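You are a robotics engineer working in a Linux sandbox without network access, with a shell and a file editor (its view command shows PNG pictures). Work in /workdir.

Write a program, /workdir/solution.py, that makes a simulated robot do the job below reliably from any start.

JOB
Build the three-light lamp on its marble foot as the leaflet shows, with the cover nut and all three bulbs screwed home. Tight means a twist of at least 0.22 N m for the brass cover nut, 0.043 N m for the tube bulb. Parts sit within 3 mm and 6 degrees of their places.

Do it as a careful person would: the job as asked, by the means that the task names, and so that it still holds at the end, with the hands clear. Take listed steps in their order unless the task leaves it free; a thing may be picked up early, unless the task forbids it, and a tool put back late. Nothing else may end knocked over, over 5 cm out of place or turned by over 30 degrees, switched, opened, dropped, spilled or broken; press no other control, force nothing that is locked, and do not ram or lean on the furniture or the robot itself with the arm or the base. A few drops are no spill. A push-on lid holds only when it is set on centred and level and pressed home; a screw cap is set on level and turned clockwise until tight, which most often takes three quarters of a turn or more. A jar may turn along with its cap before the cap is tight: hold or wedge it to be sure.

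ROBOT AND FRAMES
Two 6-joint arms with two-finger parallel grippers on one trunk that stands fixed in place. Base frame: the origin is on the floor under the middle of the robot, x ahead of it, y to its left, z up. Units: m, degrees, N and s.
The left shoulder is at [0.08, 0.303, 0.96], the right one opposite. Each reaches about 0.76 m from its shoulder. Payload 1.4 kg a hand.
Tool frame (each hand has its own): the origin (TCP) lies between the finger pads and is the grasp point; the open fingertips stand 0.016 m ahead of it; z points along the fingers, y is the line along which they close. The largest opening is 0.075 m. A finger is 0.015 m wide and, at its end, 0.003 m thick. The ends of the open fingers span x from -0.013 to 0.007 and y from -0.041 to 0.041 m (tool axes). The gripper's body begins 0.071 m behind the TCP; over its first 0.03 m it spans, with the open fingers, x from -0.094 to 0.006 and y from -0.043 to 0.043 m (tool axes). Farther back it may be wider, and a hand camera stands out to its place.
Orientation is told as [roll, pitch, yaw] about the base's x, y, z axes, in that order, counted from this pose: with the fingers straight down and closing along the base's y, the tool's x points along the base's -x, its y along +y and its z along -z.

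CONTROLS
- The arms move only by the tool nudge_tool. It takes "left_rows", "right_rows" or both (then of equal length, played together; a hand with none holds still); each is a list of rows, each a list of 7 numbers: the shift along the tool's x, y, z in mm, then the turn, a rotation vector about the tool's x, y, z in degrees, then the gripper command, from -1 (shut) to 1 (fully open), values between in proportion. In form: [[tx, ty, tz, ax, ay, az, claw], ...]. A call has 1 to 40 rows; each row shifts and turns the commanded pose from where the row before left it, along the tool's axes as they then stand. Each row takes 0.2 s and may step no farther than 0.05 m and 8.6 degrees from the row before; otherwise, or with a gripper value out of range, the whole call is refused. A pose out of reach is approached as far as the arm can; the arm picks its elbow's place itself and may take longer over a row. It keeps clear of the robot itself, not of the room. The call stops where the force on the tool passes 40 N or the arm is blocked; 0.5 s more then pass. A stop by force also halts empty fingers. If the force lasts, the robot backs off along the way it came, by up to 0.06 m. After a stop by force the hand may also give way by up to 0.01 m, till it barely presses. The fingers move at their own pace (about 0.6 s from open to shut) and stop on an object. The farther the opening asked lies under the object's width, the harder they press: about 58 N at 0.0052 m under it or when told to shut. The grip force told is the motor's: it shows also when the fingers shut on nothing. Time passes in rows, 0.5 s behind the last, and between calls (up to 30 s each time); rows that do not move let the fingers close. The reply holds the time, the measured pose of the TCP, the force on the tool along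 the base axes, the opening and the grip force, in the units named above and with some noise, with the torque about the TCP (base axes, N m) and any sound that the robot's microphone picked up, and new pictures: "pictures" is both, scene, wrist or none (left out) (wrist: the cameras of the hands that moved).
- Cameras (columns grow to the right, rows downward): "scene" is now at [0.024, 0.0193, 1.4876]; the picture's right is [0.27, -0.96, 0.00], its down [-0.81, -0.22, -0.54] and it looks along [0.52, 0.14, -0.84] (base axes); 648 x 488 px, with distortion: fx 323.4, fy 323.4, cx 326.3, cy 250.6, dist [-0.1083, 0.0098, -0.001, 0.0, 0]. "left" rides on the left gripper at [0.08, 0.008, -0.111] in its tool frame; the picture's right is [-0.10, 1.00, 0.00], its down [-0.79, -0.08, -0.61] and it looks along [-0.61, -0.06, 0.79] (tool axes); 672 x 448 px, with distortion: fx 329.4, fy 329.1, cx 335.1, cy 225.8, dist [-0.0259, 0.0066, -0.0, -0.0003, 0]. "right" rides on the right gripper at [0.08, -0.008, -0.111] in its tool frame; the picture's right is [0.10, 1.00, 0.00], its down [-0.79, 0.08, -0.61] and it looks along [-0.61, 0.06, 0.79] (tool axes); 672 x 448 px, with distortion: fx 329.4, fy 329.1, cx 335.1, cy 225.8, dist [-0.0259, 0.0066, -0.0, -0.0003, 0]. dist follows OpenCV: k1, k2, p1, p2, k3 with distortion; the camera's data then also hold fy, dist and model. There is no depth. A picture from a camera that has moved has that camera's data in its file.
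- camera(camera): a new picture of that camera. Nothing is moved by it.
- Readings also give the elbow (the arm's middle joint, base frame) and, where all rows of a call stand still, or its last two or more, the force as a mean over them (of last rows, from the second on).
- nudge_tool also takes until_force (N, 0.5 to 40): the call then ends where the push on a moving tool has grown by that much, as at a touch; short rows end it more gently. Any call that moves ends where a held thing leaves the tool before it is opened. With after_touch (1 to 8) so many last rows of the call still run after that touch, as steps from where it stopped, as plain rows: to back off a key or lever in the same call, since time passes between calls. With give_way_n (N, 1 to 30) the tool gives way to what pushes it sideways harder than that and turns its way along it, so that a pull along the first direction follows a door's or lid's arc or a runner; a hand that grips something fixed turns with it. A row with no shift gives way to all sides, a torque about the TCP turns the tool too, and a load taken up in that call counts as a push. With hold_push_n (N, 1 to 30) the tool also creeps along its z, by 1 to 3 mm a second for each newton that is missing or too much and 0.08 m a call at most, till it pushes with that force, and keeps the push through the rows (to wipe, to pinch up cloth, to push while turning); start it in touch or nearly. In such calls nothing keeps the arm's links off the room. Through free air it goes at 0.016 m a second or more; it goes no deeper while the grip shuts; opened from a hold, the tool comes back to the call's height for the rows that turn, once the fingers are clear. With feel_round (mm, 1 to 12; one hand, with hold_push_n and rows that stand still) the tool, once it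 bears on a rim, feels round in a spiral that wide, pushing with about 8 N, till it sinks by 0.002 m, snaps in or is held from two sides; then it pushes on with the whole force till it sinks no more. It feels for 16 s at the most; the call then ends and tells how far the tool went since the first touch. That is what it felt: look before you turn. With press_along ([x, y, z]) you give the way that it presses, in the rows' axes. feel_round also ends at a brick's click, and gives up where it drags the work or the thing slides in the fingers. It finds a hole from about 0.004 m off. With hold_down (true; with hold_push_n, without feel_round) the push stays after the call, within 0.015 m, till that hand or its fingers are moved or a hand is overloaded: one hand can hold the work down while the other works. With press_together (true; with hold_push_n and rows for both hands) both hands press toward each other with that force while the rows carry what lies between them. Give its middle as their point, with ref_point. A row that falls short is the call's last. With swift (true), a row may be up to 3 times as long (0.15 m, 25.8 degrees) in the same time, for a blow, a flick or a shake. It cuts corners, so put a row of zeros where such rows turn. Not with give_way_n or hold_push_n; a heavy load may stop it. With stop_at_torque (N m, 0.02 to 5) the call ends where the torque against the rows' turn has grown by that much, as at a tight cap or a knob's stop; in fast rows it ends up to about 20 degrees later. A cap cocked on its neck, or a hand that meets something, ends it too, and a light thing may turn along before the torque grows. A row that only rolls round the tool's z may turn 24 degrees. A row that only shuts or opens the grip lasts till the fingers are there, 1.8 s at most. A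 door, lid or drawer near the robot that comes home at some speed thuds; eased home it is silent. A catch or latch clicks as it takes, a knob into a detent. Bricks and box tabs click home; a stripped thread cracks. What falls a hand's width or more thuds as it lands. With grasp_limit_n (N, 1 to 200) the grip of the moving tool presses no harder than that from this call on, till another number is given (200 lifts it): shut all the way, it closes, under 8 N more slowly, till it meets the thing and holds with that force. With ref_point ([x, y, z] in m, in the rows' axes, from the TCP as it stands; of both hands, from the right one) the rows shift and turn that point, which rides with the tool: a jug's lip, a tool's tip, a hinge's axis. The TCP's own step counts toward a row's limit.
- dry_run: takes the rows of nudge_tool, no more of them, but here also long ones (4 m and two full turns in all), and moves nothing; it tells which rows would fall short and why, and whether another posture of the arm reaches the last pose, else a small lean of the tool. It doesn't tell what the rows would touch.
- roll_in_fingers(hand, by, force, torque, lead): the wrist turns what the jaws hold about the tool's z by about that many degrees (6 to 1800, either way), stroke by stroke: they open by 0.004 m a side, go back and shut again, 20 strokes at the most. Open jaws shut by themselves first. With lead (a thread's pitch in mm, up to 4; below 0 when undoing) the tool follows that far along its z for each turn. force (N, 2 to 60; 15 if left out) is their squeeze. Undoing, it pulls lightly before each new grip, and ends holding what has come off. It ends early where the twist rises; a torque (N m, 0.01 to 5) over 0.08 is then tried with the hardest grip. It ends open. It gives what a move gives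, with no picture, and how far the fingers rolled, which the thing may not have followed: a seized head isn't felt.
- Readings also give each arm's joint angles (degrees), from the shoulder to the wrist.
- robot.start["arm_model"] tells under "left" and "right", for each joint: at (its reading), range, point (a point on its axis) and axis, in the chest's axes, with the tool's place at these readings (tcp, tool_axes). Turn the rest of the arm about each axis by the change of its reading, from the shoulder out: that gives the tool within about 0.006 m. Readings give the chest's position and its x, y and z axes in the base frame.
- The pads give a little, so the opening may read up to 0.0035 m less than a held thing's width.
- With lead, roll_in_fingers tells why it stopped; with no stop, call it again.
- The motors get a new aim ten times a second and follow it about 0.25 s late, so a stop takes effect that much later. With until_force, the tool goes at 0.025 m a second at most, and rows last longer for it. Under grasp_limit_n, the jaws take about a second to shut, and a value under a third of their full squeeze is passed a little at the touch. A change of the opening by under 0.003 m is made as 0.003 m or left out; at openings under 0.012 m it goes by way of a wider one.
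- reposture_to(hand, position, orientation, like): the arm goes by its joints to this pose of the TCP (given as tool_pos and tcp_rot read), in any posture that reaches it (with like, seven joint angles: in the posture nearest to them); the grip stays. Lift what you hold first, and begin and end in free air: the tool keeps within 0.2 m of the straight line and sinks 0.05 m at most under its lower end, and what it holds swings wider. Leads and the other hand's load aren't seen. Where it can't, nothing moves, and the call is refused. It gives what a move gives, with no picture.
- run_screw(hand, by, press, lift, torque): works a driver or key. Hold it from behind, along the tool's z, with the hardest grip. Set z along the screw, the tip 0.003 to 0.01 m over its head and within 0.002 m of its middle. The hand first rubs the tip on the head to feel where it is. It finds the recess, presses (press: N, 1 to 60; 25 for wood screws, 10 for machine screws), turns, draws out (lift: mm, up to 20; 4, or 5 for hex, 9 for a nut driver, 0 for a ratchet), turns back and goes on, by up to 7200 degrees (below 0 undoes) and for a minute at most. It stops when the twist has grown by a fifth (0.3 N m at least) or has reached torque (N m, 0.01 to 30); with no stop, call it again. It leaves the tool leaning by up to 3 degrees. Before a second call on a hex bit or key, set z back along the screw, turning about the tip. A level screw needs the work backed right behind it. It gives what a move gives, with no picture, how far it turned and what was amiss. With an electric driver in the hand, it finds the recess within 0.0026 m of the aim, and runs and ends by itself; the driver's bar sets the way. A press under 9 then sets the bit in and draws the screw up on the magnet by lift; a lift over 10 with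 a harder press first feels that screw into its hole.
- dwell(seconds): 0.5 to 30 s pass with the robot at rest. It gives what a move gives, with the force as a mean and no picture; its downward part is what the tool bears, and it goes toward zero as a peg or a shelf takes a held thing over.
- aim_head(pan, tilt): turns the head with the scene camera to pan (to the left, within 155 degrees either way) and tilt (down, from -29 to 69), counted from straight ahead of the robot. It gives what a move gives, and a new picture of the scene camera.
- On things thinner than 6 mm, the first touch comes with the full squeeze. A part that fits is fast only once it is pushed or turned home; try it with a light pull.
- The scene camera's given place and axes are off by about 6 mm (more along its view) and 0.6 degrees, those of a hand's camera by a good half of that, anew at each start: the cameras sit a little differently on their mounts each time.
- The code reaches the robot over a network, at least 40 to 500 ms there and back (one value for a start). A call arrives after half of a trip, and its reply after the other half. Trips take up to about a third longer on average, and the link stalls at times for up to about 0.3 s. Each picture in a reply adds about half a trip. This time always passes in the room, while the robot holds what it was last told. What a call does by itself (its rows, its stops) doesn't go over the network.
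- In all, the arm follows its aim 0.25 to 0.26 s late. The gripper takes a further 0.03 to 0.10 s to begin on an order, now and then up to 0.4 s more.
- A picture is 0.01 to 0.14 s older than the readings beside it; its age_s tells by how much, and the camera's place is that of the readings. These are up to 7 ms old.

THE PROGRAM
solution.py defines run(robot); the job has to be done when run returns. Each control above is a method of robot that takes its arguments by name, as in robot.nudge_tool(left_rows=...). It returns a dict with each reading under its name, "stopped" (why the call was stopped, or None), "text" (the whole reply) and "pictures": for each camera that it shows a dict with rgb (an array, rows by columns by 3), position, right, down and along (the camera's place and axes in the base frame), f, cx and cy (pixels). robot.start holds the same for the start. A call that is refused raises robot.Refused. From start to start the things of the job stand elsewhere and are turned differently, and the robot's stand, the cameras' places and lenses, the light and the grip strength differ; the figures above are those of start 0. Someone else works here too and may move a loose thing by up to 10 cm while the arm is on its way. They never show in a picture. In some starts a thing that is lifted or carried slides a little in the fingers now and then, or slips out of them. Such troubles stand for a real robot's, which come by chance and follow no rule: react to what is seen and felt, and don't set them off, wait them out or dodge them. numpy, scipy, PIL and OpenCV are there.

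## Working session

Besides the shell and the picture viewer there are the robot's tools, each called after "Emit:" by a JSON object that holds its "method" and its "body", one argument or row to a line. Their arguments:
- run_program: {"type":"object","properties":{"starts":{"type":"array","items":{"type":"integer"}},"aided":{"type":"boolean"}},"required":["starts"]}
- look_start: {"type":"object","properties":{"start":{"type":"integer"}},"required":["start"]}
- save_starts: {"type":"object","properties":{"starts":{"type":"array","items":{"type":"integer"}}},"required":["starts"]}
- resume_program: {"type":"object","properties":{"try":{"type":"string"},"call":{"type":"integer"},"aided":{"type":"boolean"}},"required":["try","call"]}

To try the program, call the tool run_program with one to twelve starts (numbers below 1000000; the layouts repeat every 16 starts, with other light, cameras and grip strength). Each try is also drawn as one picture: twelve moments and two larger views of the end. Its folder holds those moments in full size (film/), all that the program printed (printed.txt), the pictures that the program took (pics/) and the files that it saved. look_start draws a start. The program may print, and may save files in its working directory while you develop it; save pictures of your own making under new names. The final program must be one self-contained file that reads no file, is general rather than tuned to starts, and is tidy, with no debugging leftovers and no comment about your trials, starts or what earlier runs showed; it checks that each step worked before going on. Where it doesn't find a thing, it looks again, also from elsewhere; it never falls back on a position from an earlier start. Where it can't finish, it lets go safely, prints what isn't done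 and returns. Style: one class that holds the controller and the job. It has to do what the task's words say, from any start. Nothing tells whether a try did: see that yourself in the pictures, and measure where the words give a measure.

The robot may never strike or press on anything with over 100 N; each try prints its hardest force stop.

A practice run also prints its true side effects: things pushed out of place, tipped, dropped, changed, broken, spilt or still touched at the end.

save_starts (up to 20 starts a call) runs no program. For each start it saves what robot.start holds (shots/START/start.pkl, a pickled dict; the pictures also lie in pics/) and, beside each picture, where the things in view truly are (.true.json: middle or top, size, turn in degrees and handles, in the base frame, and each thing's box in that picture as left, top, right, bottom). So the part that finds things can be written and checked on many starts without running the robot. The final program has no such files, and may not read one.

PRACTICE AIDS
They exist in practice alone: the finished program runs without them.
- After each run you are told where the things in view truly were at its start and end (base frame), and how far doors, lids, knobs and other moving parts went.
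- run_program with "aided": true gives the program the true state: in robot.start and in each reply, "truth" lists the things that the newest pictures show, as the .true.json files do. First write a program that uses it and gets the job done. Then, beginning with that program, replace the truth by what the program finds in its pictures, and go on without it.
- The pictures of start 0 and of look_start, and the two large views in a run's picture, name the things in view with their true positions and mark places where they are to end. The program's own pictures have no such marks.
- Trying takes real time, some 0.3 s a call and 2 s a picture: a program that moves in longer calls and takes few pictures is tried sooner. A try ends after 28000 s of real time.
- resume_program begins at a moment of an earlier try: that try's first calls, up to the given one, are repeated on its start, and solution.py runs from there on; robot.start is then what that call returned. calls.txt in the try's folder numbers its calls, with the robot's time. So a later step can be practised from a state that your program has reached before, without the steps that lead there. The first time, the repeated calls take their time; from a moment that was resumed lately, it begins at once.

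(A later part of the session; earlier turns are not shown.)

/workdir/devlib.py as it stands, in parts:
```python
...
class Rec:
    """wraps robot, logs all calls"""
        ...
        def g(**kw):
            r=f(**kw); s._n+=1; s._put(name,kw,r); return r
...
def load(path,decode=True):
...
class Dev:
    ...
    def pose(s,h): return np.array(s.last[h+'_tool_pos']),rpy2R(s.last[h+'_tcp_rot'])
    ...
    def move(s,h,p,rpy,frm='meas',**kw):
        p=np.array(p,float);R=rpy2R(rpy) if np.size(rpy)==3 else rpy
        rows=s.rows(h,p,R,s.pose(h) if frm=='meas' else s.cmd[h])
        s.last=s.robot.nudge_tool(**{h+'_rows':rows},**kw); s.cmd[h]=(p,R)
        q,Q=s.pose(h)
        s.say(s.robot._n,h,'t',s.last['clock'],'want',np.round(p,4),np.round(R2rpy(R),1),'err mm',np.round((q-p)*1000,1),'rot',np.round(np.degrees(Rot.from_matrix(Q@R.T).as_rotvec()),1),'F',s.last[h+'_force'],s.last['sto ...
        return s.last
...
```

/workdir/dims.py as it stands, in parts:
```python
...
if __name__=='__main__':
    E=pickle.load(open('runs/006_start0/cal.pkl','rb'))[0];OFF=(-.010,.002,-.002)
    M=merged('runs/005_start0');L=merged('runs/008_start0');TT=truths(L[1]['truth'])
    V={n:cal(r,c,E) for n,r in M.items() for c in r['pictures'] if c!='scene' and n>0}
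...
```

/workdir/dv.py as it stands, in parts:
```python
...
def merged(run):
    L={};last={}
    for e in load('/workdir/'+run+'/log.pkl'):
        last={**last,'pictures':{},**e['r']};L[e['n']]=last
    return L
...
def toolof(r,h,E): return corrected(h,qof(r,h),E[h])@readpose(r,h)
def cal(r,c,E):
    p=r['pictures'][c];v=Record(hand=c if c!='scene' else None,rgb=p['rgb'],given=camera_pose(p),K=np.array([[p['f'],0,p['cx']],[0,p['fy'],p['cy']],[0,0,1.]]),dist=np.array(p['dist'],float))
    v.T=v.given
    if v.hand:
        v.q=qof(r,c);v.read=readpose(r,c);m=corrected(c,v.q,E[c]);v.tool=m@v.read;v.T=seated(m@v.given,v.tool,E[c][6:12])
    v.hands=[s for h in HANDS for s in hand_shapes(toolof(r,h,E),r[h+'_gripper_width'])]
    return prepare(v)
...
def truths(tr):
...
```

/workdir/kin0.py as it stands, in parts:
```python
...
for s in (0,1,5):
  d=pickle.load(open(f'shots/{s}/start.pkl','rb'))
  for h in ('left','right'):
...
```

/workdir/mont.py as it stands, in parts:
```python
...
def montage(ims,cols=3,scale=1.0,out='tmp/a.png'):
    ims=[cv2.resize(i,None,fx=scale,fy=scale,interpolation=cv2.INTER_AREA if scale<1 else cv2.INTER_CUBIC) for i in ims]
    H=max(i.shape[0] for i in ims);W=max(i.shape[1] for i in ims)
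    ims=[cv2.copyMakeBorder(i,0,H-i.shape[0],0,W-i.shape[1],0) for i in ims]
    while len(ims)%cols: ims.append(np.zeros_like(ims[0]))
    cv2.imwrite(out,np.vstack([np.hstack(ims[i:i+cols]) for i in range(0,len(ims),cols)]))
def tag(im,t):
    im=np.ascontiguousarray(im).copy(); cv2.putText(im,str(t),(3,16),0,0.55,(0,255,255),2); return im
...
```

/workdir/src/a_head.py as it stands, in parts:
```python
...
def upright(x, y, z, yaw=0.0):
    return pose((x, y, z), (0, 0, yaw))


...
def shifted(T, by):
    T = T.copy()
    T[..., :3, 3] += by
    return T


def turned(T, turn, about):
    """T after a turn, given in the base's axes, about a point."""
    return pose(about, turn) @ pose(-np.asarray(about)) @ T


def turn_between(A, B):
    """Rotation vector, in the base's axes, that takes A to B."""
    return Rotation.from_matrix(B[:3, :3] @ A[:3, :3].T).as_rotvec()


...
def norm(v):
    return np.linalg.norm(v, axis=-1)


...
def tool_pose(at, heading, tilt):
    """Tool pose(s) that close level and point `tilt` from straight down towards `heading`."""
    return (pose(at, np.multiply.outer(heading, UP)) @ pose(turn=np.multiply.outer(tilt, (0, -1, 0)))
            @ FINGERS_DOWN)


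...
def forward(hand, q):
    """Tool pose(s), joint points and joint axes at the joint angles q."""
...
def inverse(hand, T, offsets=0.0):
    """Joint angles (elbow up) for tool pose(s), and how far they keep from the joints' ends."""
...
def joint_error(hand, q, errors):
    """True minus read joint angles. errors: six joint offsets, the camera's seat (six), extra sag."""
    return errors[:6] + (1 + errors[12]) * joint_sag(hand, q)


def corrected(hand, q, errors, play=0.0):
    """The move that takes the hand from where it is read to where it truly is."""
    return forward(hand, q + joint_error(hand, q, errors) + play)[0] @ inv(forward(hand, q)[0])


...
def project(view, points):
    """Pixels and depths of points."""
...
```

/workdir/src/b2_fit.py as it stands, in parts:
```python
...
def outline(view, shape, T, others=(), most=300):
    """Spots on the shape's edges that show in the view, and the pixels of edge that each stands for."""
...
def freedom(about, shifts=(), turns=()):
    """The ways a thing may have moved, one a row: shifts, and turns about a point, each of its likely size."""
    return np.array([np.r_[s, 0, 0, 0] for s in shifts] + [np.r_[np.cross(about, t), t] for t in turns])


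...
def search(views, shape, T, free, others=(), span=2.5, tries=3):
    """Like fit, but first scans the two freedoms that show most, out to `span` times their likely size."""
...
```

```bash
cd /workdir && cat > tmp/f3.py <<'E'
import sys;sys.path.insert(0,'/workdir')
from dv import *
import json
for s,G in ((0,upright(-.0095,.002,-.002,0)),(3,upright(-.0135,-.003,-.002,2*DEG))):
    E,X=pickle.load(open(f'runs/006_start{s}/cal.pkl','rb'));M=merged(f'runs/006_start{s}')
    J=json.load(open(glob.glob(f'shots/{s}/pics/*scene.true.json')[0]));J=J if isinstance(J,list) else J[[k for k in J if isinstance(J[k],list)][0]]
    TT=[(a,G@b,c) for a,b,c in truths(J)]
    V=[cal(r,c,E) for n,r in M.items() for c in r['pictures'] if c!='scene' and n>0]
    for k,T,t in TT:
        oth=[(SHAPES[a],b) for a,b,c in TT if c is not t]
        vs=[v for v in V if norm(v.T[:3,3]-T[:3,3])<.4 and outline(v,SHAPES[k],T,oth).weights.sum()>130]
        if len(vs)<5: continue
        f=search(vs,SHAPES[k],T,freedom(T[:3,3],np.diag([3,3,2])*MM,[UP*3*DEG]),oth)
        fs=[fit([v],SHAPES[k],f.T,freedom(f.T[:3,3],np.eye(3)*1.5*MM,np.eye(3)*3*DEG),oth) for v in vs]
        z=np.array([g.T[:2,2]/DEG for g in fs])
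        print(k.ljust(7),T[:2,3],len(vs),'z',round(f.T[2,3]*1000,1),'lean',np.median(z,0),'mad',np.median(abs(z-np.median(z,0)),0))
E
python tmp/f3.py
```

```text
foot    [0.45 0.22] 26 z 736.0 lean [0.81 0.02] mad [0.27 0.11]
column  [ 0.31 -0.22] 34 z 737.6 lean [ 0.57 -0.68] mad [0.36 0.34]
hub     [0.35 0.09] 19 z 737.7 lean [0.85 1.17] mad [0.73 0.6 ]
arm     [ 0.38 -0.12] 39 z 737.0 lean [ 0.82 -0.21] mad [0.32 0.2 ]
sleeve  [0.28 0.33] 11 z 738.5 lean [ 0.49 -0.16] mad [0.29 0.35]
arm     [0.53 0.03] 16 z 736.4 lean [0.65 0.04] mad [0.28 0.25]
cup     [0.37 0.35] 12 z 736.9 lean [-0.44 -0.03] mad [0.36 0.4 ]
arm     [0.22 0.09] 9 z 739.5 lean [0.73 0.76] mad [0.44 0.91]
cup     [0.49 0.36] 8 z 736.3 lean [0.54 0.32] mad [0.16 0.37]
sleeve  [0.32 0.25] 16 z 738.0 lean [ 0.77 -0.16] mad [0.21 0.2 ]
nut     [ 0.29 -0.05] 32 z 737.4 lean [ 1.16 -0.34] mad [0.25 0.34]
foot    [0.41 0.07] 26 z 739.9 lean [0.83 0.03] mad [0.15 0.13]
column  [ 0.36 -0.14] 37 z 738.2 lean [ 0.3  -0.66] mad [0.34 0.21]
hub     [ 0.27 -0.14] 31 z 739.8 lean [ 0.67 -0.49] mad [0.21 0.17]
arm     [ 0.28 -0.32] 21 z 739.1 lean [0.29 0.05] mad [0.35 0.73]
cup     [0.32 0.2 ] 21 z 740.3 lean [0.12 0.69] mad [0.76 0.3 ]
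sleeve  [0.29 0.1 ] 17 z 740.2 lean [ 1.03 -0.02] mad [0.28 0.23]
arm     [ 0.28 -0.04] 28 z 739.8 lean [ 0.45 -1.26] mad [0.24 0.39]
cup     [0.22 0.21] 11 z 741.4 lean [1.  0.9] mad [0.46 0.32]
sleeve  [0.27 0.36] 9 z 741.3 lean [ 0.55 -0.18] mad [0.13 0.09]
arm     [ 0.44 -0.41] 14 z 737.4 lean [-0.26 -0.04] mad [0.13 0.57]
cup     [0.41 0.2 ] 21 z 738.8 lean [0.27 0.43] mad [0.41 0.46]
sleeve  [0.28 0.26] 15 z 740.9 lean [ 0.69 -0.08] mad [0.19 0.18]
shade   [0.47 0.35] 15 z 738.6 lean [0.24 0.19] mad [0.28 0.25]
nut     [ 0.46 -0.1 ] 17 z 737.3 lean [1.16 0.28] mad [0.2  0.12]
```

```bash
cd /workdir && cat > tmp/r4.py <<'E'
import sys;sys.path.insert(0,'/workdir')
from dv import *
def rectify(v,o,ex,ey,xr,yr,s=5,t='',g=20):
    xs=np.arange(xr[0],xr[1],1/s);ys=np.arange(yr[1],yr[0],-1/s)
    P=o+(xs[None,:,None]*ex+ys[:,None,None]*ey)*MM
    uv=project(v,P)[0].astype(np.float32);im=cv2.remap(v.rgb[:,:,::-1].copy(),uv[...,0],uv[...,1],cv2.INTER_CUBIC)
    im=(255*(im/255.)**.55).astype(np.uint8)
    for x in range(-1000,1000,g):
        for y in range(-1000,1000,g):
            cv2.circle(im,(int((x-xr[0])*s),int((yr[1]-y)*s)),1+(x==0 or y==0),(0,255,0) if x and y else (0,0,255),-1)
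        if x%(2*g)==0: cv2.putText(im,str(x),(int((x-xr[0])*s)-8,im.shape[0]-4),0,.35,(0,255,255));cv2.putText(im,str(x),(0,int((yr[1]-x)*s)+3),0,.35,(0,255,255))
    return tag(im,'     '+t)
E=pickle.load(open('runs/006_start0/cal.pkl','rb'))[0];L=merged('runs/008_start0');ims=[]
for n,c in ((21,'left'),(78,'right')):
    T=toolof(L[n],OTHER[c],E);ims.append(rectify(cal(L[n],c,E),T[:3,3],T[:3,0],-T[:3,2],(-140,160),(-30,260),2,str(n)))
v=cal(L[0],'scene',E);ims.append(rectify(v,np.array([0,0,.893]),np.array([0,-1.,0]),np.array([1.,0,0]),(-500,500),(-200,400),.6,'deck',50))
for s in (8,15):
    st=pickle.load(open(f'shots/{s}/start.pkl','rb'));Z={h:np.zeros(13) for h in HANDS};v=cal(st,'scene',Z);T=toolof(st,'left',Z)
    ims.append(rectify(v,T[:3,3]-.11*T[:3,2],np.array([0,-1.,0]),np.array([1.,0,0]),(-150,150),(-150,140),2,f'top {s}'))
st=pickle.load(open(f'shots/7/start.pkl','rb'));v=cal(st,'scene',Z);ims.append(rectify(v,np.array([0,0,.893]),np.array([0,-1.,0]),np.array([1.,0,0]),(-500,500),(-200,400),.6,'deck',50))
montage(ims,3)
E
python tmp/r4.py
```

```text
(no output)
```

View /workdir/tmp/a.png

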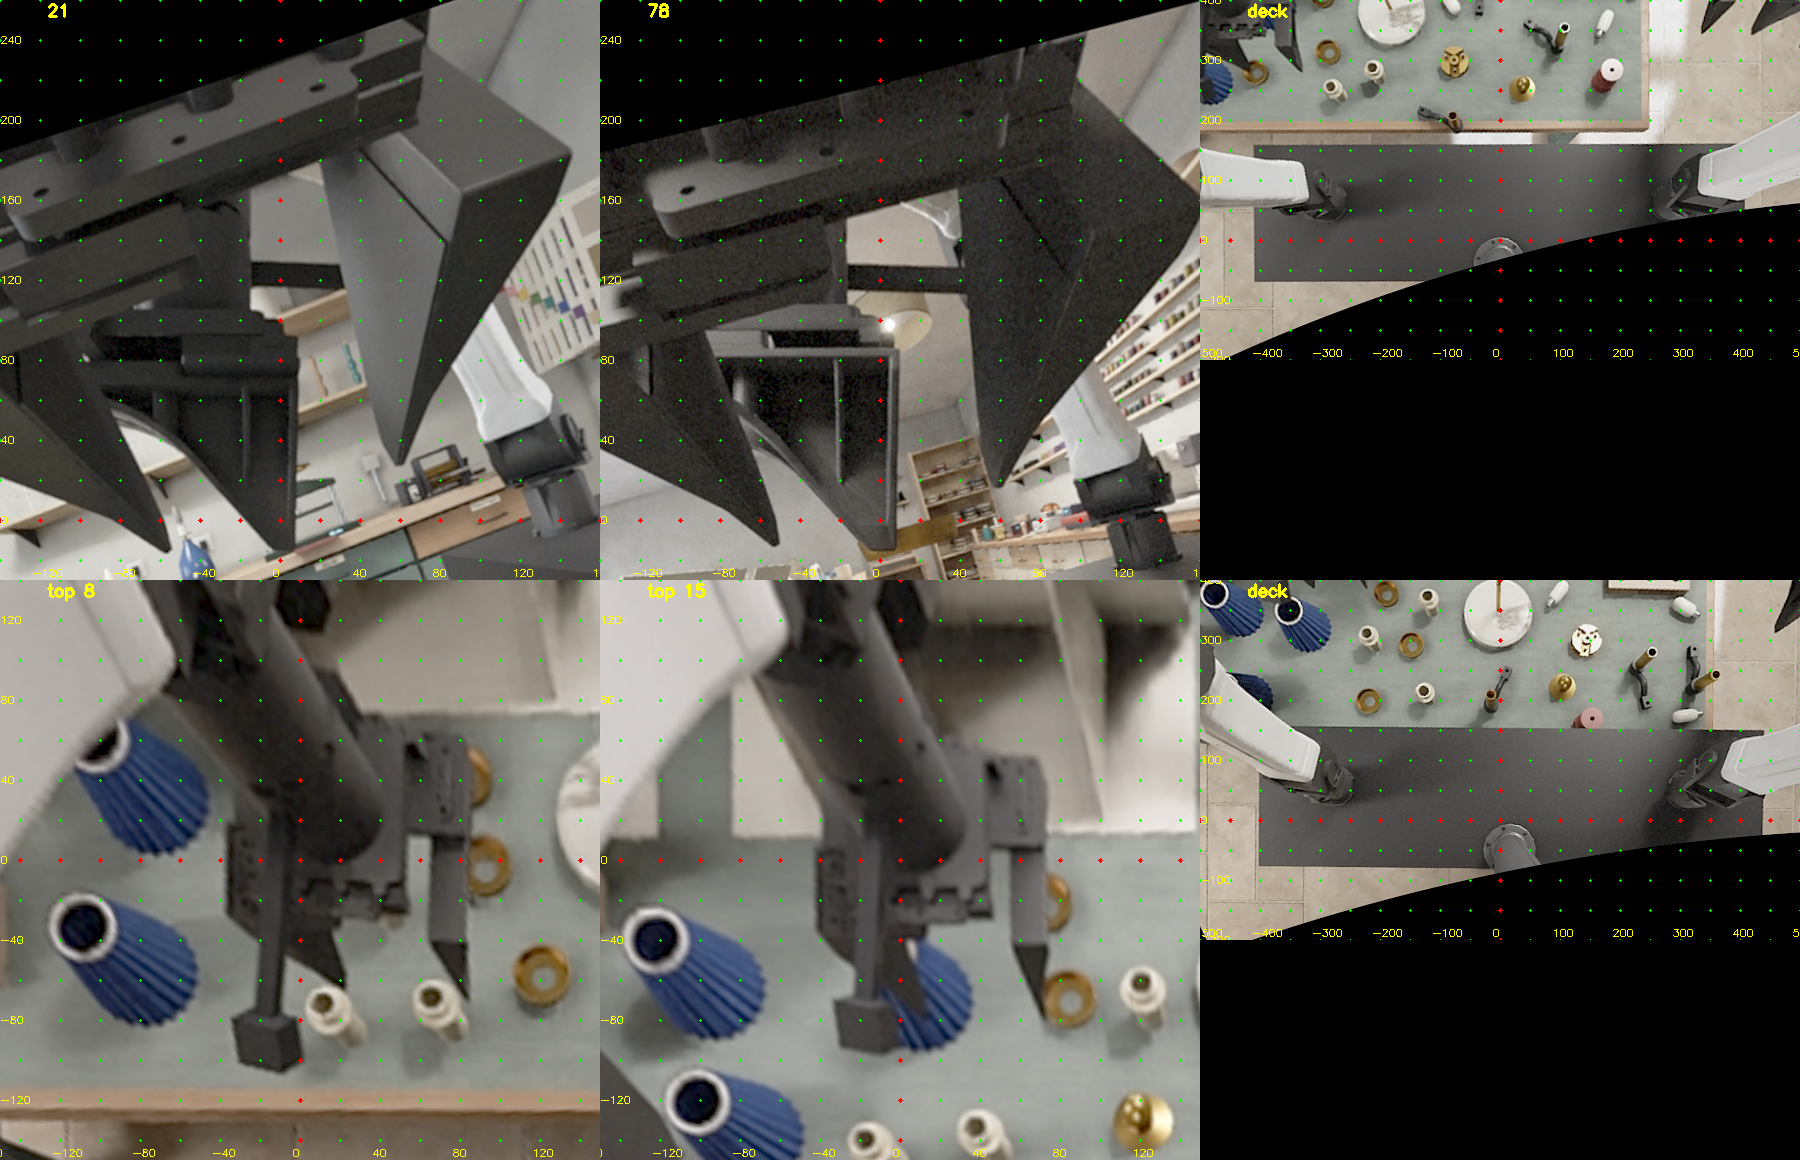

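```bash
cd /workdir
cat > src/c_ctl.py <<'E'


# x, y, z in m; heading and tilt in degrees
SURVEY = {
    "left": [(.25, .50, .97, 35, 5), (.33, .60, .97, 10, 15), (.36, .55, .97, -60, 10), (.24, .36, .94, -10, 20),
             (.38, .36, .96, 55, 10), (.38, .32, .95, -50, 35), (.25, .28, 1.0, -85, 0), (.26, .14, .94, -20, 20),
             (.40, .12, .97, -25, 40), (.36, .06, .96, -100, 15), (.28, .10, .98, 30, 0)],
    "right": [(.26, -.08, .97, 10, 10), (.38, -.04, .96, 80, 20), (.40, -.12, .96, 20, 40), (.36, -.14, .97, -45, 0),
              (.24, -.20, .93, 40, 20), (.26, -.28, 1.0, 85, 0), (.38, -.30, .95, 50, 35), (.24, -.33, .94, 0, 15),
              (.36, -.42, .96, 70, 10), (.30, -.48, .97, 25, 25), (.27, -.42, .98, -10, -5)]}


def station(x, y, z, heading, tilt):
    return tool_pose(np.array([x, y, z]), heading * DEG, tilt * DEG)


def eased(count):
    """Shares of a way that starts and ends gently."""
    share = np.arange(1, count + 1) / count
    return share - 0.4 * np.sin(2 * np.pi * share) / (2 * np.pi)


class LampBuilder:
    """The controller and the job."""

    def __init__(self, robot):
        self.robot, self.reply = robot, robot.start
        self.errors = {hand: np.zeros(len(MOUNT_DOUBT)) for hand in HANDS}
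        self.level = np.eye(4)
        self.aim = {hand: self.read_pose(hand) for hand in HANDS}
        self.claw = {hand: 1.0 for hand in HANDS}

    # ------------------------------------------------------------ readings and moves

    def read_pose(self, hand):
        T = pose(self.reply[f"{hand}_tool_pos"])
        T[:3, :3] = Rotation.from_euler("xyz", self.reply[f"{hand}_tcp_rot"], degrees=True).as_matrix()
        return T @ FINGERS_DOWN

    def joints(self, hand):
        return np.delete(self.reply[f"{hand}_joint angles"], 2) * DEG

    def width(self, hand):
        return self.reply[f"{hand}_gripper_width"]

    def force(self, hand):
        return np.array(self.reply.get(f"{hand}_mean force", self.reply[f"{hand}_force"]))

    def correction(self, hand, q):
        return self.level @ corrected(hand, q, self.errors[hand])

    def tool(self, hand):
        """Where the tool truly is."""
        return self.correction(hand, self.joints(hand)) @ self.read_pose(hand)

    def goal(self, hand):
        """Where the tool is truly being pulled to."""
        return self.correction(hand, inverse(hand, self.aim[hand])[0]) @ self.aim[hand]

    def in_motor_terms(self, hand, T):
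        q = inverse(hand, inv(self.level) @ T)[0]
        return inv(self.correction(hand, q - joint_error(hand, q, self.errors[hand]))) @ T

    def play(self, moves, pictures="none", **options):
        """Takes each hand through its poses, one a row. Tells whether they were let through all of them."""
        rows = {hand: [] for hand in moves}
        for hand, poses in moves.items():
            for T in poses:
                target = self.in_motor_terms(hand, T)
                step = inv(self.aim[hand]) @ target
                shift, turn = step[:3, 3] / MM, turn_between(np.eye(4), step)
                count = int(max(norm(shift) / 48, norm(turn) / (8.4 * DEG))) + 1
                rows[hand] += [np.r_[shift @ pose(turn=turn * k / count)[:3, :3] / count, turn / DEG / count,
                                     self.claw[hand]].tolist() for k in range(count)]
                self.aim[hand] = target
        total = max(map(len, rows.values()))
        for hand in rows:
            rows[hand] += [[0.0] * 6 + [self.claw[hand]]] * (total - len(rows[hand]))
        for first in range(0, total, 40):
            self.reply = self.robot.nudge_tool(**{f"{hand}_rows": rows[hand][first:first + 40] for hand in rows},
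                                               pictures=pictures if first + 40 >= total else "none", **options)
            if self.reply["stopped"] or any("out of reach" in key for key in self.reply):
                self.aim.update({hand: self.read_pose(hand) for hand in rows})
                return False
        return True

    def line(self, start, end, step):
        """Poses along a straight move."""
        shift, turn = end[:3, 3] - start[:3, 3], turn_between(start, end)
        count = int(np.ceil(1.4 * max(norm(shift) / step, norm(turn) / (8 * DEG), 0.1)))
        return [shifted(turned(start, s * turn, start[:3, 3]), s * shift) for s in eased(count)]

    def swing(self, hand, start, end):
        """Poses along a move in which all joints turn evenly."""
        a, b = inverse(hand, start)[0], inverse(hand, end)[0]
        way = forward(hand, np.linspace(a, b, 9))[0]
        count = 1.4 * 8 * max(max(norm(B[:3, 3] - A[:3, 3]) / 0.045, norm(turn_between(A, B)) / (8 * DEG))
                              for A, B in zip(way, way[1:]))
        return list(forward(hand, a + eased(int(count) + 1)[:, None] * (b - a))[0])

    def glide(self, hand, *stations, step=0.03, rest=0, **options):
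        """Straight moves from station to station."""
        poses = [self.goal(hand)]
        for T in stations:
            poses += self.line(poses[-1], T, step)
        return self.play({hand: poses[1:] + poses[-1:] * rest}, **options)

    def grip(self, hand, opening, newtons=200, **options):
        self.claw[hand] = float(np.clip(opening / 0.0375 - 1, -1, 1))
        self.play({hand: [self.goal(hand)] * 4}, grasp_limit_n=newtons, **options)
        return self.width(hand)
E
cat > solution.py <<'E'
import sys, pickle, glob
sys.path.insert(0,'/workdir')
for f in sorted(glob.glob('/workdir/src/*.py')): exec(compile(open(f).read(),f,'exec'))
from devlib import Rec
def run(robot):
    robot=Rec(robot); b=LampBuilder(robot); log=[]
    def note(tag): log.append((robot._n,tag,{h:(b.aim[h],b.read_pose(h),b.joints(h),b.force(h)) for h in HANDS}))
    for k in range(11):
        ok=b.play({h:(w:=b.swing(h,b.goal(h),station(*SURVEY[h][k])))+w[-1:]*2 for h in HANDS},pictures='wrist');note('survey')
        if not ok: print(k,b.reply['stopped'],[(k,v) for k,v in b.reply.items() if 'reach' in k])
    r=robot.dry_run(right_rows=[[0,0,0,0,0,0,1]]);print({k:v for k,v in r.items() if k not in('truth','text')})
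    h='right';T=station(.40,-.2,.92,30,25)
    b.reply=robot.reposture_to(hand=h,position=T[:3,3].tolist(),orientation=Rotation.from_matrix((T@FINGERS_DOWN)[:3,:3]).as_euler('xyz',degrees=True).tolist())
    b.aim[h]=b.read_pose(h);print(T[:3,3],b.reply['right_tool_pos'],[k for k in b.reply if 'right' not in k and 'left' not in k]);b.aim[h]=T;note('repost')
    T=b.goal(h)
    for ax in np.eye(3):
        for d in (1,2,3,4,6,5,4,3,2,1,0,-2,0):
            b.play({h:[shifted(T,ax*d*MM)]*2});note('step')
    b.reply=robot.dwell(seconds=5);note('dwell');print([k for k in b.reply])
    for k in range(4):
        b.glide(h,shifted(T,np.random.randn(3)*.02),T);note('plain')
        q=inverse(h,T)[0]
        b.play({h:[forward(h,q+a*DEG*np.array([.6,.5,.5,1,1.2,1.2]))[0] for a in (1,1,-.8,-.8,.6,.6,-.45,-.45,.3,.3,-.15,-.15,0)]});note('dither')
    pickle.dump(log,open('aim.pkl','wb'))
E
```

```text
(no output)
```

Emit:
{"method": "run_program", "body": {
  "starts": [0]
}}

```text
start 0: the program ran to its end; ended at 115 s after 61 calls; force stops 0; side effects: none; picture: runs/009_start0/film.png
truly, at the start (base frame, m): marble lamp foot middle [0.459, 0.216, 0.799], turned 2.0 degrees; turned red column middle [0.319, -0.221, 0.769], turned 145.0 degrees; brass arm hub middle [0.356, 0.088, 0.751], turned 32.0 degrees; black lamp arm middle [0.411, -0.098, 0.78], turned -129.0 degrees; brass drip cup middle [0.338, 0.5, 0.745], turned -7.0 degrees; cream candle sleeve middle [0.291, 0.326, 0.765], turned -117.0 degrees; indigo candle shade middle [0.32, 0.6, 0.775], turned -90.0 degrees; black lamp arm middle [0.506, 0.033, 0.78], turned -4.0 degrees; brass drip cup middle [0.379, 0.349, 0.745], turned 33.0 degrees; cream candle sleeve middle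 [0.317, 0.73, 0.765], turned -89.0 degrees; indigo candle shade middle [0.472, 0.597, 0.775], turned -110.0 degrees; black lamp arm middle [0.239, 0.117, 0.78], turned -114.0 degrees; brass drip cup middle [0.497, 0.362, 0.745], turned -64.0 degrees; cream candle sleeve middle [0.328, 0.245, 0.765], turned 114.0 degrees; indigo candle shade middle [0.476, 0.466, 0.775], turned -92.0 degrees; brass cover nut middle [0.304, -0.052, 0.761], turned 99.0 degrees
truly, at the end (base frame, m): marble lamp foot middle [0.459, 0.216, 0.799], turned 2.0 degrees; turned red column middle [0.319, -0.221, 0.769], turned 145.0 degrees; brass arm hub middle [0.356, 0.088, 0.751], turned 32.0 degrees; black lamp arm middle [0.411, -0.098, 0.78], turned -129.0 degrees; brass drip cup middle [0.338, 0.5, 0.745], turned -7.0 degrees; cream candle sleeve middle [0.291, 0.326, 0.765], turned -117.0 degrees; indigo candle shade middle [0.32, 0.6, 0.775], turned -90.0 degrees; black lamp arm middle [0.506, 0.033, 0.78], turned -4.0 degrees; brass drip cup middle [0.379, 0.349, 0.745], turned 33.0 degrees; indigo candle shade middle [0.472, 0.597, 0.775], turned -110.0 degrees; black lamp arm middle [0.239, 0.117, 0.78], turned -114.0 degrees; brass drip cup middle [0.497, 0.362, 0.745], turned -64.0 degrees; cream candle sleeve middle [0.328, 0.245, 0.765], turned 114.0 degrees; indigo candle shade middle [0.476, 0.466, 0.775], turned -92.0 degrees; brass cover nut middle [0.304, -0.052, 0.761], turned 99.0 degrees; tube bulb middle [0.431, -0.22, 0.752], turned -115.0 degrees
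{'stopped': None, 'every row is in reach': '', 'pictures': {}}
[ 0.4  -0.2   0.92] [0.4009, -0.2007, 0.9188] ['stopped', 'text', 'clock', 'chest position', 'chest axes', 'head pan, tilt', 'pictures']
['stopped', 'text', 'clock', 'left_tool_pos', 'left_tcp_rot', 'left_force', 'left_mean force', 'left_moment', 'left_gripper_width', 'left_grasp_force', 'left_joint angles', 'left_elbow', 'right_tool_pos', 'right_tcp_rot', 'right_force', 'right_mean force', 'right_moment', 'right_gripper_width', 'right_grasp_force', 'right_joint angles', 'right_elbow', 'chest position', 'chest axes', 'head pan, tilt', 'pictures']
```

```bash
cd /workdir && cat > tmp/g1.py <<'E'
import sys;sys.path.insert(0,'/workdir')
from dv import *
log=pickle.load(open('runs/009_start0/aim.pkl','rb'));pv={}
for n,t,d in log:
    for h in (HANDS if t=='survey' else ['right']):
        A,R,q,F=d[h];qa=inverse(h,A)[0];qr=inverse(h,R)[0]
        dq=qa-pv.get(h,qa);pv[h]=qa
        if t!='survey' or h=='left' : print(n,t[:4],h[0],'dq',np.round(dq/DEG,1 if t=='survey' else 2),'e',(qr-qa)/DEG,'mm',np.round((R-A)[:3,3]*1000,1),'F',np.round(F,1))
L=load('runs/009_start0/log.pkl',False);print([round(b['wall']-a['wall'],1) for a,b in zip(L,L[1:])])
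E
python tmp/g1.py | cut -c1-150; python mont.py runs/009_start0 1 11 6 0.48
```

```text
1 surv l dq [0. 0. 0. 0. 0. 0.] e [ 0.08 -0.42  0.39 -0.12 -0.01 -0.01] mm [-0.6 -1.2  0.2] F [-0.4 -0.6  0. ]
2 surv l dq [ -2.7  20.3 -26.5  -1.   -8.3 -26.8] e [ 0.17  0.17 -0.39  0.31  0.15  0.26] mm [ 0.8 -0.5  0.6] F [-0.5 -0.7 -0.3]
3 surv l dq [ 10.4   0.6  -1.   13.9  -0.7 -60.7] e [-0.11 -0.2   0.26 -0.44  0.    0.25] mm [-0.   1.   0.2] F [0.4 0.6 0.2]
4 surv l dq [ 16.9 -52.8  60.9 -26.6  -0.2  68.5] e [ 0.01  0.11 -0.1   0.02  0.07 -0.21] mm [0.3 0.4 0.1] F [-0.1  0.3  0.3]
5 surv l dq [  8.5  38.2 -38.6  10.3  16.9  71.5] e [-0.11 -0.37  0.3  -0.17  0.01 -0.1 ] mm [-0.8  0.6  0.7] F [-0.8 -0.2 -0.2]
6 surv l dq [  -0.7  -12.3   18.8  -16.8  -37.7 -100.4] e [-0.03  0.25 -0.03  0.01  0.23  0.15] mm [-0.2  0.7 -1.4] F [0.3 0.4 0.6]
7 surv l dq [ 31.3 -14.2  -0.9  33.   31.   -8.6] e [-0.37  0.26  0.12  0.01 -0.3  -0.27] mm [-0.2  0.5 -1.4] F [ 0.3 -0.1 -0.2]
8 surv l dq [ 21.6   3.3  10.9 -33.3   6.7  85.5] e [ 0.02 -0.07  0.08 -0.15 -0.09 -0.24] mm [ 0.1 -0.3 -0. ] F [ 0.3 -0.2  0.8]
9 surv l dq [-11.3  10.2  -9.4 -22.2  -4.4 -16. ] e [ 0.04 -0.29  0.39 -0.19  0.03 -0.15] mm [-1.   0.4 -0.3] F [ 0.1 -0.2 -0.2]
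10 surv l dq [ 10.   23.7 -33.7  42.9 -15.5 -63.3] e [-0.11 -0.17  0.19 -0.16  0.01  0.27] mm [0.2 0.7 0.2] F [-0.4  0.3 -0. ]
11 surv l dq [ -4.  -13.7  14.4   6.8  13.1 125.2] e [ 0.27  0.59 -0.13 -0.16 -0.14 -0.33] mm [-0.1 -1.9 -2.3] F [ 0.4 -0.7  0.3]
13 repo r dq [ 41.07   0.16  13.8  -42.68  -7.62   2.36] e [-0.2   0.23  0.01 -0.21 -0.14 -0.09] mm [ 0.9 -0.7 -1.2] F [ 0.6 -0.5  0.2]
14 step r dq [-0.05  0.2  -0.23  0.03 -0.02 -0.04] e [-0.06  0.07  0.2  -0.15 -0.06  0.02] mm [-0.4 -0.3 -1.3] F [ 0.   0.4 -0.5]
15 step r dq [-0.05  0.2  -0.23  0.03 -0.02 -0.04] e [-0.01 -0.04  0.06 -0.12  0.01  0.09] mm [0.2 0.  0.1] F [1.  1.4 0. ]
16 step r dq [-0.05  0.2  -0.23  0.03 -0.02 -0.04] e [ 0.08 -0.13  0.15 -0.14  0.05  0.17] mm [-0.3  0.4  0.1] F [-0.1  1.1  0.8]
17 step r dq [-0.05  0.2  -0.24  0.04 -0.02 -0.04] e [ 0.01 -0.16  0.2  -0.14  0.02  0.12] mm [-0.4  0.   0. ] F [0.1 0.2 0.3]
18 step r dq [-0.09  0.41 -0.47  0.07 -0.04 -0.08] e [ 0.11 -0.02 -0.03  0.05  0.04  0.1 ] mm [-0.2  0.6  0.2] F [-0.9 -0.2 -0.1]
19 step r dq [ 0.04 -0.2   0.24 -0.04  0.02  0.04] e [ 0.07  0.17 -0.25  0.08  0.03  0.06] mm [0.7 0.6 0.2] F [-0.4 -0.2  1.2]
20 step r dq [ 0.04 -0.2   0.24 -0.04  0.02  0.04] e [ 0.03  0.35 -0.46  0.11  0.01  0.03] mm [1.6 0.6 0.2] F [-0.5  0.9 -0.5]
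21 step r dq [ 0.05 -0.2   0.24 -0.04  0.02  0.04] e [-0.09  0.4  -0.29  0.11 -0.05 -0.01] mm [ 0.9 -0.2 -0.9] F [0.3 0.1 0.4]
22 step r dq [ 0.05 -0.2   0.23 -0.03  0.02  0.04] e [ 0.01  0.32 -0.22  0.22 -0.02 -0.03] mm [-0.   0.1 -0.9] F [ 1.  -0.3 -0.1]
23 step r dq [ 0.05 -0.2   0.23 -0.03  0.02  0.04] e [-0.1   0.36 -0.27  0.23 -0.03 -0.04] mm [ 0.4 -0.5 -0.9] F [0.7 0.3 0.2]
24 step r dq [ 0.05 -0.2   0.23 -0.03  0.02  0.04] e [-0.06  0.38 -0.36  0.3  -0.01  0.  ] mm [ 0.5 -0.2 -0.6] F [-0.1  0.2 -0.1]
25 step r dq [ 0.09 -0.41  0.46 -0.06  0.04  0.09] e [-0.24  0.38 -0.34  0.31 -0.14 -0.07] mm [ 0.6 -1.  -0.7] F [ 1.4  0.2 -0.3]
26 step r dq [-0.09  0.41 -0.46  0.06 -0.04 -0.09] e [-0.09  0.02  0.08  0.23 -0.12 -0.03] mm [-1.3 -0.6 -0.8] F [ 0.2 -1.  -0.6]
27 step r dq [ 0.17  0.05 -0.06 -0.01  0.07  0.16] e [-0.17 -0.04  0.08  0.3  -0.15 -0.1 ] mm [-1.4 -1.1 -0.5] F [-0.9  0.7 -0.4]
28 step r dq [ 0.17  0.05 -0.06 -0.01  0.07  0.16] e [-0.21 -0.09  0.17  0.28 -0.17 -0.14] mm [-1.6 -1.4 -0.6] F [-0.6 -0.7  0.7]
29 step r dq [ 0.17  0.05 -0.06 -0.01  0.07  0.16] e [-0.19 -0.16  0.24  0.29 -0.26 -0.12] mm [-2.1 -1.1 -0.6] F [-0.1 -0.1 -0.7]
30 step r dq [ 0.17  0.05 -0.06 -0.01  0.07  0.16] e [-0.21 -0.14  0.08  0.24 -0.31 -0.12] mm [-1.1 -0.8  0.2] F [-0.1 -0.4 -0.5]
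31 step r dq [ 0.34  0.11 -0.12 -0.02  0.14  0.31] e [-0.24 -0.12  0.1   0.3  -0.34 -0.25] mm [-1.4 -1.1 -0.1] F [-0.1 -0.1  0.7]
32 step r dq [-0.17 -0.05  0.06  0.01 -0.07 -0.16] e [-0.07 -0.07  0.02  0.32 -0.27 -0.1 ] mm [-1.4 -0.1 -0. ] F [-0.2 -1.1 -0.3]
33 step r dq [-0.17 -0.05  0.06  0.01 -0.07 -0.16] e [-0.01 -0.   -0.1   0.36 -0.21  0.05] mm [-1.1  0.3  0.2] F [-0.1  0.9  0.3]
34 step r dq [-0.17 -0.05  0.06  0.01 -0.07 -0.16] e [-0.    0.01 -0.09  0.31 -0.11  0.06] mm [-0.9  0.1  0.1] F [ 0.7 -0.4 -0.4]
35 step r dq [-0.17 -0.05  0.06  0.01 -0.07 -0.16] e [ 0.15  0.06 -0.14  0.3  -0.04  0.2 ] mm [-0.9  1.   0.1] F [-0.8  0.1 -0.9]
36 step r dq [-0.17 -0.05  0.06  0.01 -0.07 -0.16] e [ 0.16  0.17 -0.29  0.31  0.06  0.22] mm [-0.2  1.   0.2] F [0.2 0.6 0.1]
37 step r dq [-0.17 -0.05  0.06  0.01 -0.07 -0.16] e [ 0.1   0.18 -0.2   0.22  0.03  0.16] mm [-0.2  0.6 -0.2] F [ 0.  -0.3  1.2]
38 step r dq [-0.34 -0.1   0.11  0.03 -0.14 -0.31] e [ 0.11  0.18 -0.17  0.26  0.19  0.25] mm [-0.4  0.2 -0.4] F [0.6 0.4 0.1]
39 step r dq [ 0.34  0.1  -0.11 -0.03  0.14  0.31] e [-0.09  0.07 -0.01  0.23  0.07 -0.02] mm [-0.7 -1.  -0.6] F [0.6 0.3 0. ]
40 step r dq [ 0.   -0.06 -0.17  0.23  0.   -0.  ] e [-0.04  0.09  0.13  0.08  0.06 -0.07] mm [-0.9 -0.7 -1.3] F [-0.5  0.6  0.4]
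41 step r dq [ 0.   -0.06 -0.17  0.23  0.   -0.  ] e [-0.11  0.16  0.28 -0.15  0.07 -0.04] mm [-0.7 -1.1 -2.3] F [-0.8  0.4 -0.6]
42 step r dq [ 0.   -0.06 -0.17  0.23  0.   -0.  ] e [-0.09  0.26  0.17 -0.02  0.   -0.03] mm [-0.8 -0.8 -2.4] F [-0.1  0.1 -0.7]
43 step r dq [ 0.   -0.06 -0.17  0.23  0.   -0.  ] e [-0.09  0.31  0.32 -0.22  0.   -0.03] mm [-0.8 -0.8 -3.3] F [-0.7 -0.1 -0.7]
44 step r dq [ 0.   -0.11 -0.35  0.46  0.   -0.  ] e [-0.09  0.2   0.31 -0.08 -0.04 -0.13] mm [-1.2 -0.9 -2.7] F [-0.6  0.5  0.2]
45 step r dq [-0.    0.05  0.17 -0.23 -0.    0.  ] e [-0.12  0.14  0.11  0.16 -0.01 -0.07] mm [-1.1 -1.1 -1.6] F [ 0.1 -0.2 -0.1]
46 step r dq [-0.    0.05  0.17 -0.23 -0.    0.  ] e [-0.06  0.09 -0.03  0.23  0.09  0.01] mm [-0.7 -0.8 -0.6] F [-1.2  0.3 -0.4]
47 step r dq [-0.    0.06  0.17 -0.23 -0.    0.  ] e [-0.1   0.02 -0.21  0.39  0.05 -0.02] mm [-0.3 -0.9  0.6] F [-0.4 -0.3 -0.3]
48 step r dq [-0.    0.06  0.17 -0.23 -0.    0.  ] e [-0.07 -0.08 -0.17  0.26 -0.03 -0.06] mm [ 0.  -0.4  1.1] F [ 0.5  0.2 -0.2]
49 step r dq [-0.    0.06  0.17 -0.23 -0.    0.  ] e [-0.15 -0.05 -0.32  0.37 -0.02 -0.04] mm [ 0.4 -0.8  1.6] F [ 0.5 -0.2  0.3]
50 step r dq [-0.    0.06  0.17 -0.23 -0.    0.  ] e [-0.06 -0.12 -0.45  0.45  0.05 -0.05] mm [ 0.7 -0.4  2.6] F [ 0.5 -0.7 -0.5]
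51 step r dq [-0.    0.12  0.34 -0.46 -0.    0.  ] e [-0.04 -0.09 -0.21  0.27  0.08 -0.04] mm [ 0.2 -0.5  1.3] F [ 0.5 -0.1  0.3]
52 step r dq [ 0.   -0.12 -0.34  0.46  0.   -0.  ] e [ 0.02  0.01  0.17  0.01  0.05 -0.01] mm [-0.9 -0.3 -1. ] F [-1.   0.1 -0.6]
53 dwel r dq [0. 0. 0. 0. 0. 0.] e [-0.05  0.02  0.14  0.03  0.07  0.02] mm [-0.7 -0.7 -0.9] F [-0.2 -0.1 -0.2]
54 plai r dq [-0.  0.  0. -0. -0. -0.] e [-0.29 -0.21  0.01  0.17 -0.34 -0.26] mm [-0.3 -1.1  1. ] F [ 0.  -0.9  1.9]
55 dith r dq [-0. -0. -0.  0.  0. -0.] e [-0.1   0.01  0.08 -0.06 -0.14 -0.09] mm [-0.1 -0.3 -0.4] F [-0.6 -0.7 -0.2]
56 plai r dq [-0.  0. -0. -0. -0. -0.] e [-0.03 -0.21  0.16  0.15  0.01 -0.04] mm [-1.2 -0.6  0.2] F [-2.   0.  -1.5]
57 dith r dq [ 0. -0.  0.  0.  0.  0.] e [-0.   -0.07  0.2  -0.29  0.21  0.1 ] mm [ 0.3 -0.5 -0.4] F [ 0.2  0.4 -0.5]
58 plai r dq [-0.  0. -0. -0. -0. -0.] e [-0.09  0.1  -0.07  0.29 -0.02 -0.02] mm [-0.7 -0.7 -0.5] F [-2.  -0.2 -0.9]
59 dith r dq [ 0. -0.  0.  0.  0.  0.] e [-0.08 -0.1   0.07 -0.07 -0.   -0.16] mm [ 0.2 -0.6  0.3] F [ 1.2 -0.2  0.6]
60 plai r dq [-0.  0. -0. -0. -0. -0.] e [ 0.11 -0.37  0.3  -0.28  0.13  0.05] mm [-0.3  0.3  0.8] F [-1.3  0.  -0.1]
61 dith r dq [ 0. -0.  0.  0.  0.  0.] e [-0.1   0.01  0.06 -0.02 -0.18 -0.19] mm [-0.1 -0.3 -0.3] F [-0.5 -1.1  0.4]
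[2.4, 2.8, 3.0, 2.6, 2.9, 3.1, 2.2, 2.5, 2.4, 2.6, 3.2, 0.2, 0.7, 0.5, 0.5, 0.4, 0.7, 0.4, 0.5, 0.4, 0.4, 0.7, 0.4, 0.4, 0.4, 0.4, 0.7, 0.5, 0.5, 0.4,
```

View /workdir/tmp/a.png

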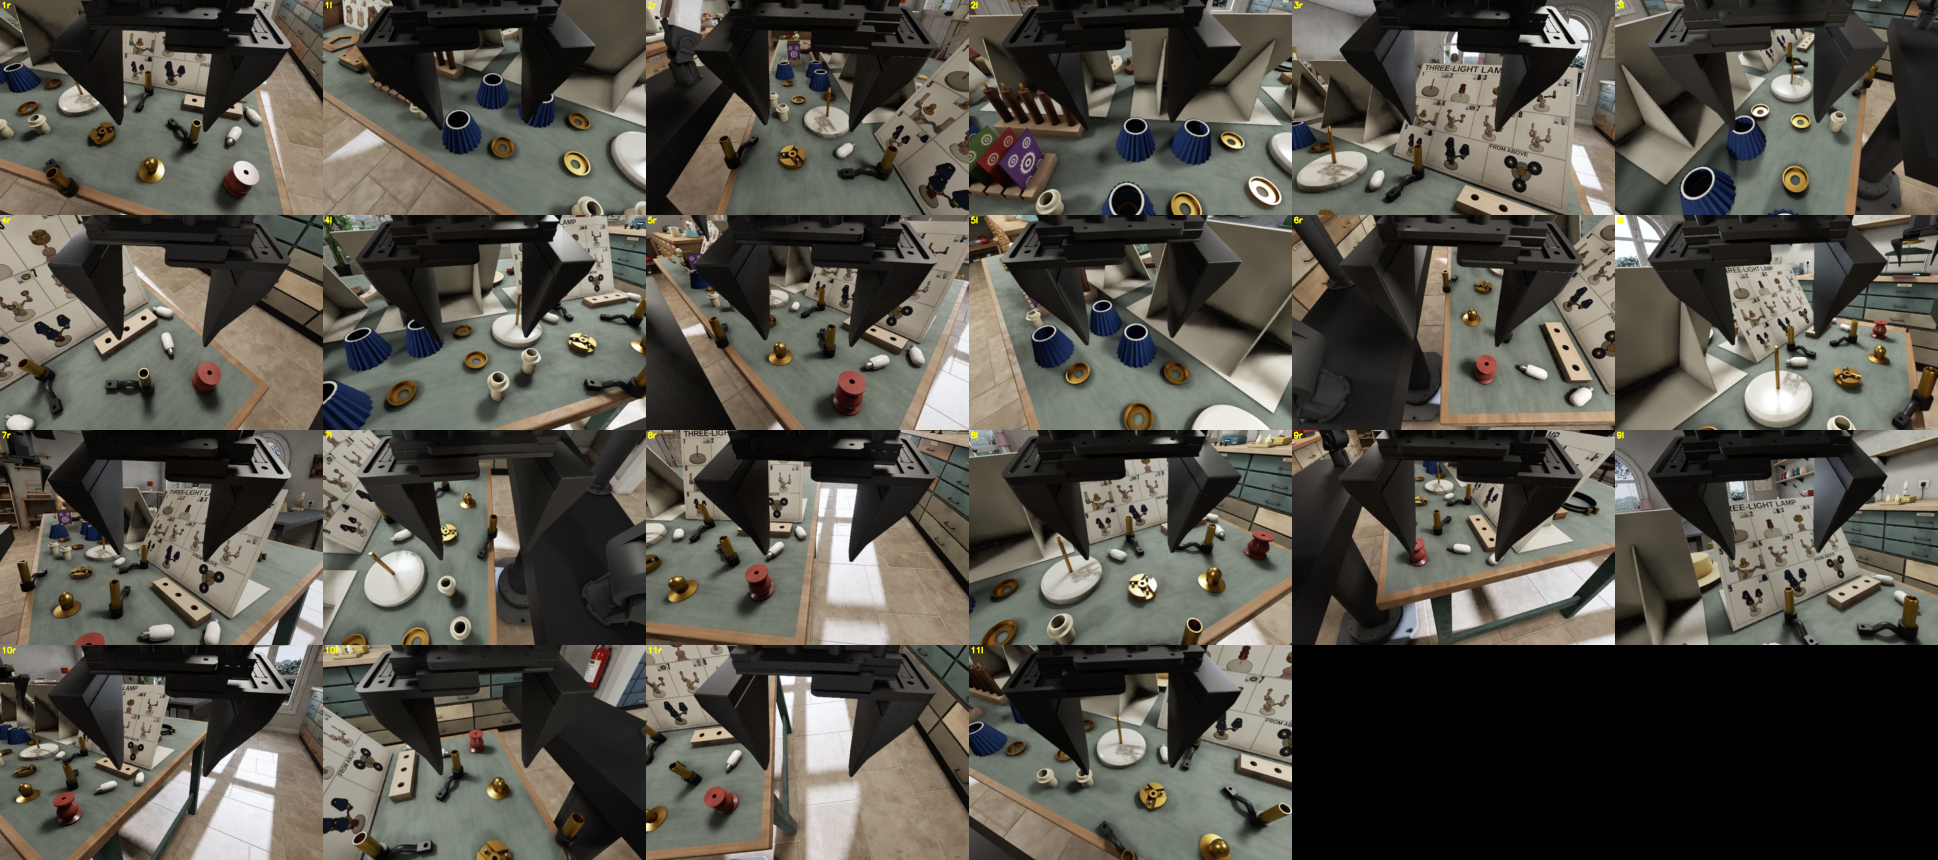

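```bash
cd /workdir
python - <<'E'
s=open('solution.py').read();a=s.index('    r=robot.dry_run');open('solution.py','w').write(s[:a])
E
```

```text
(no output)
```

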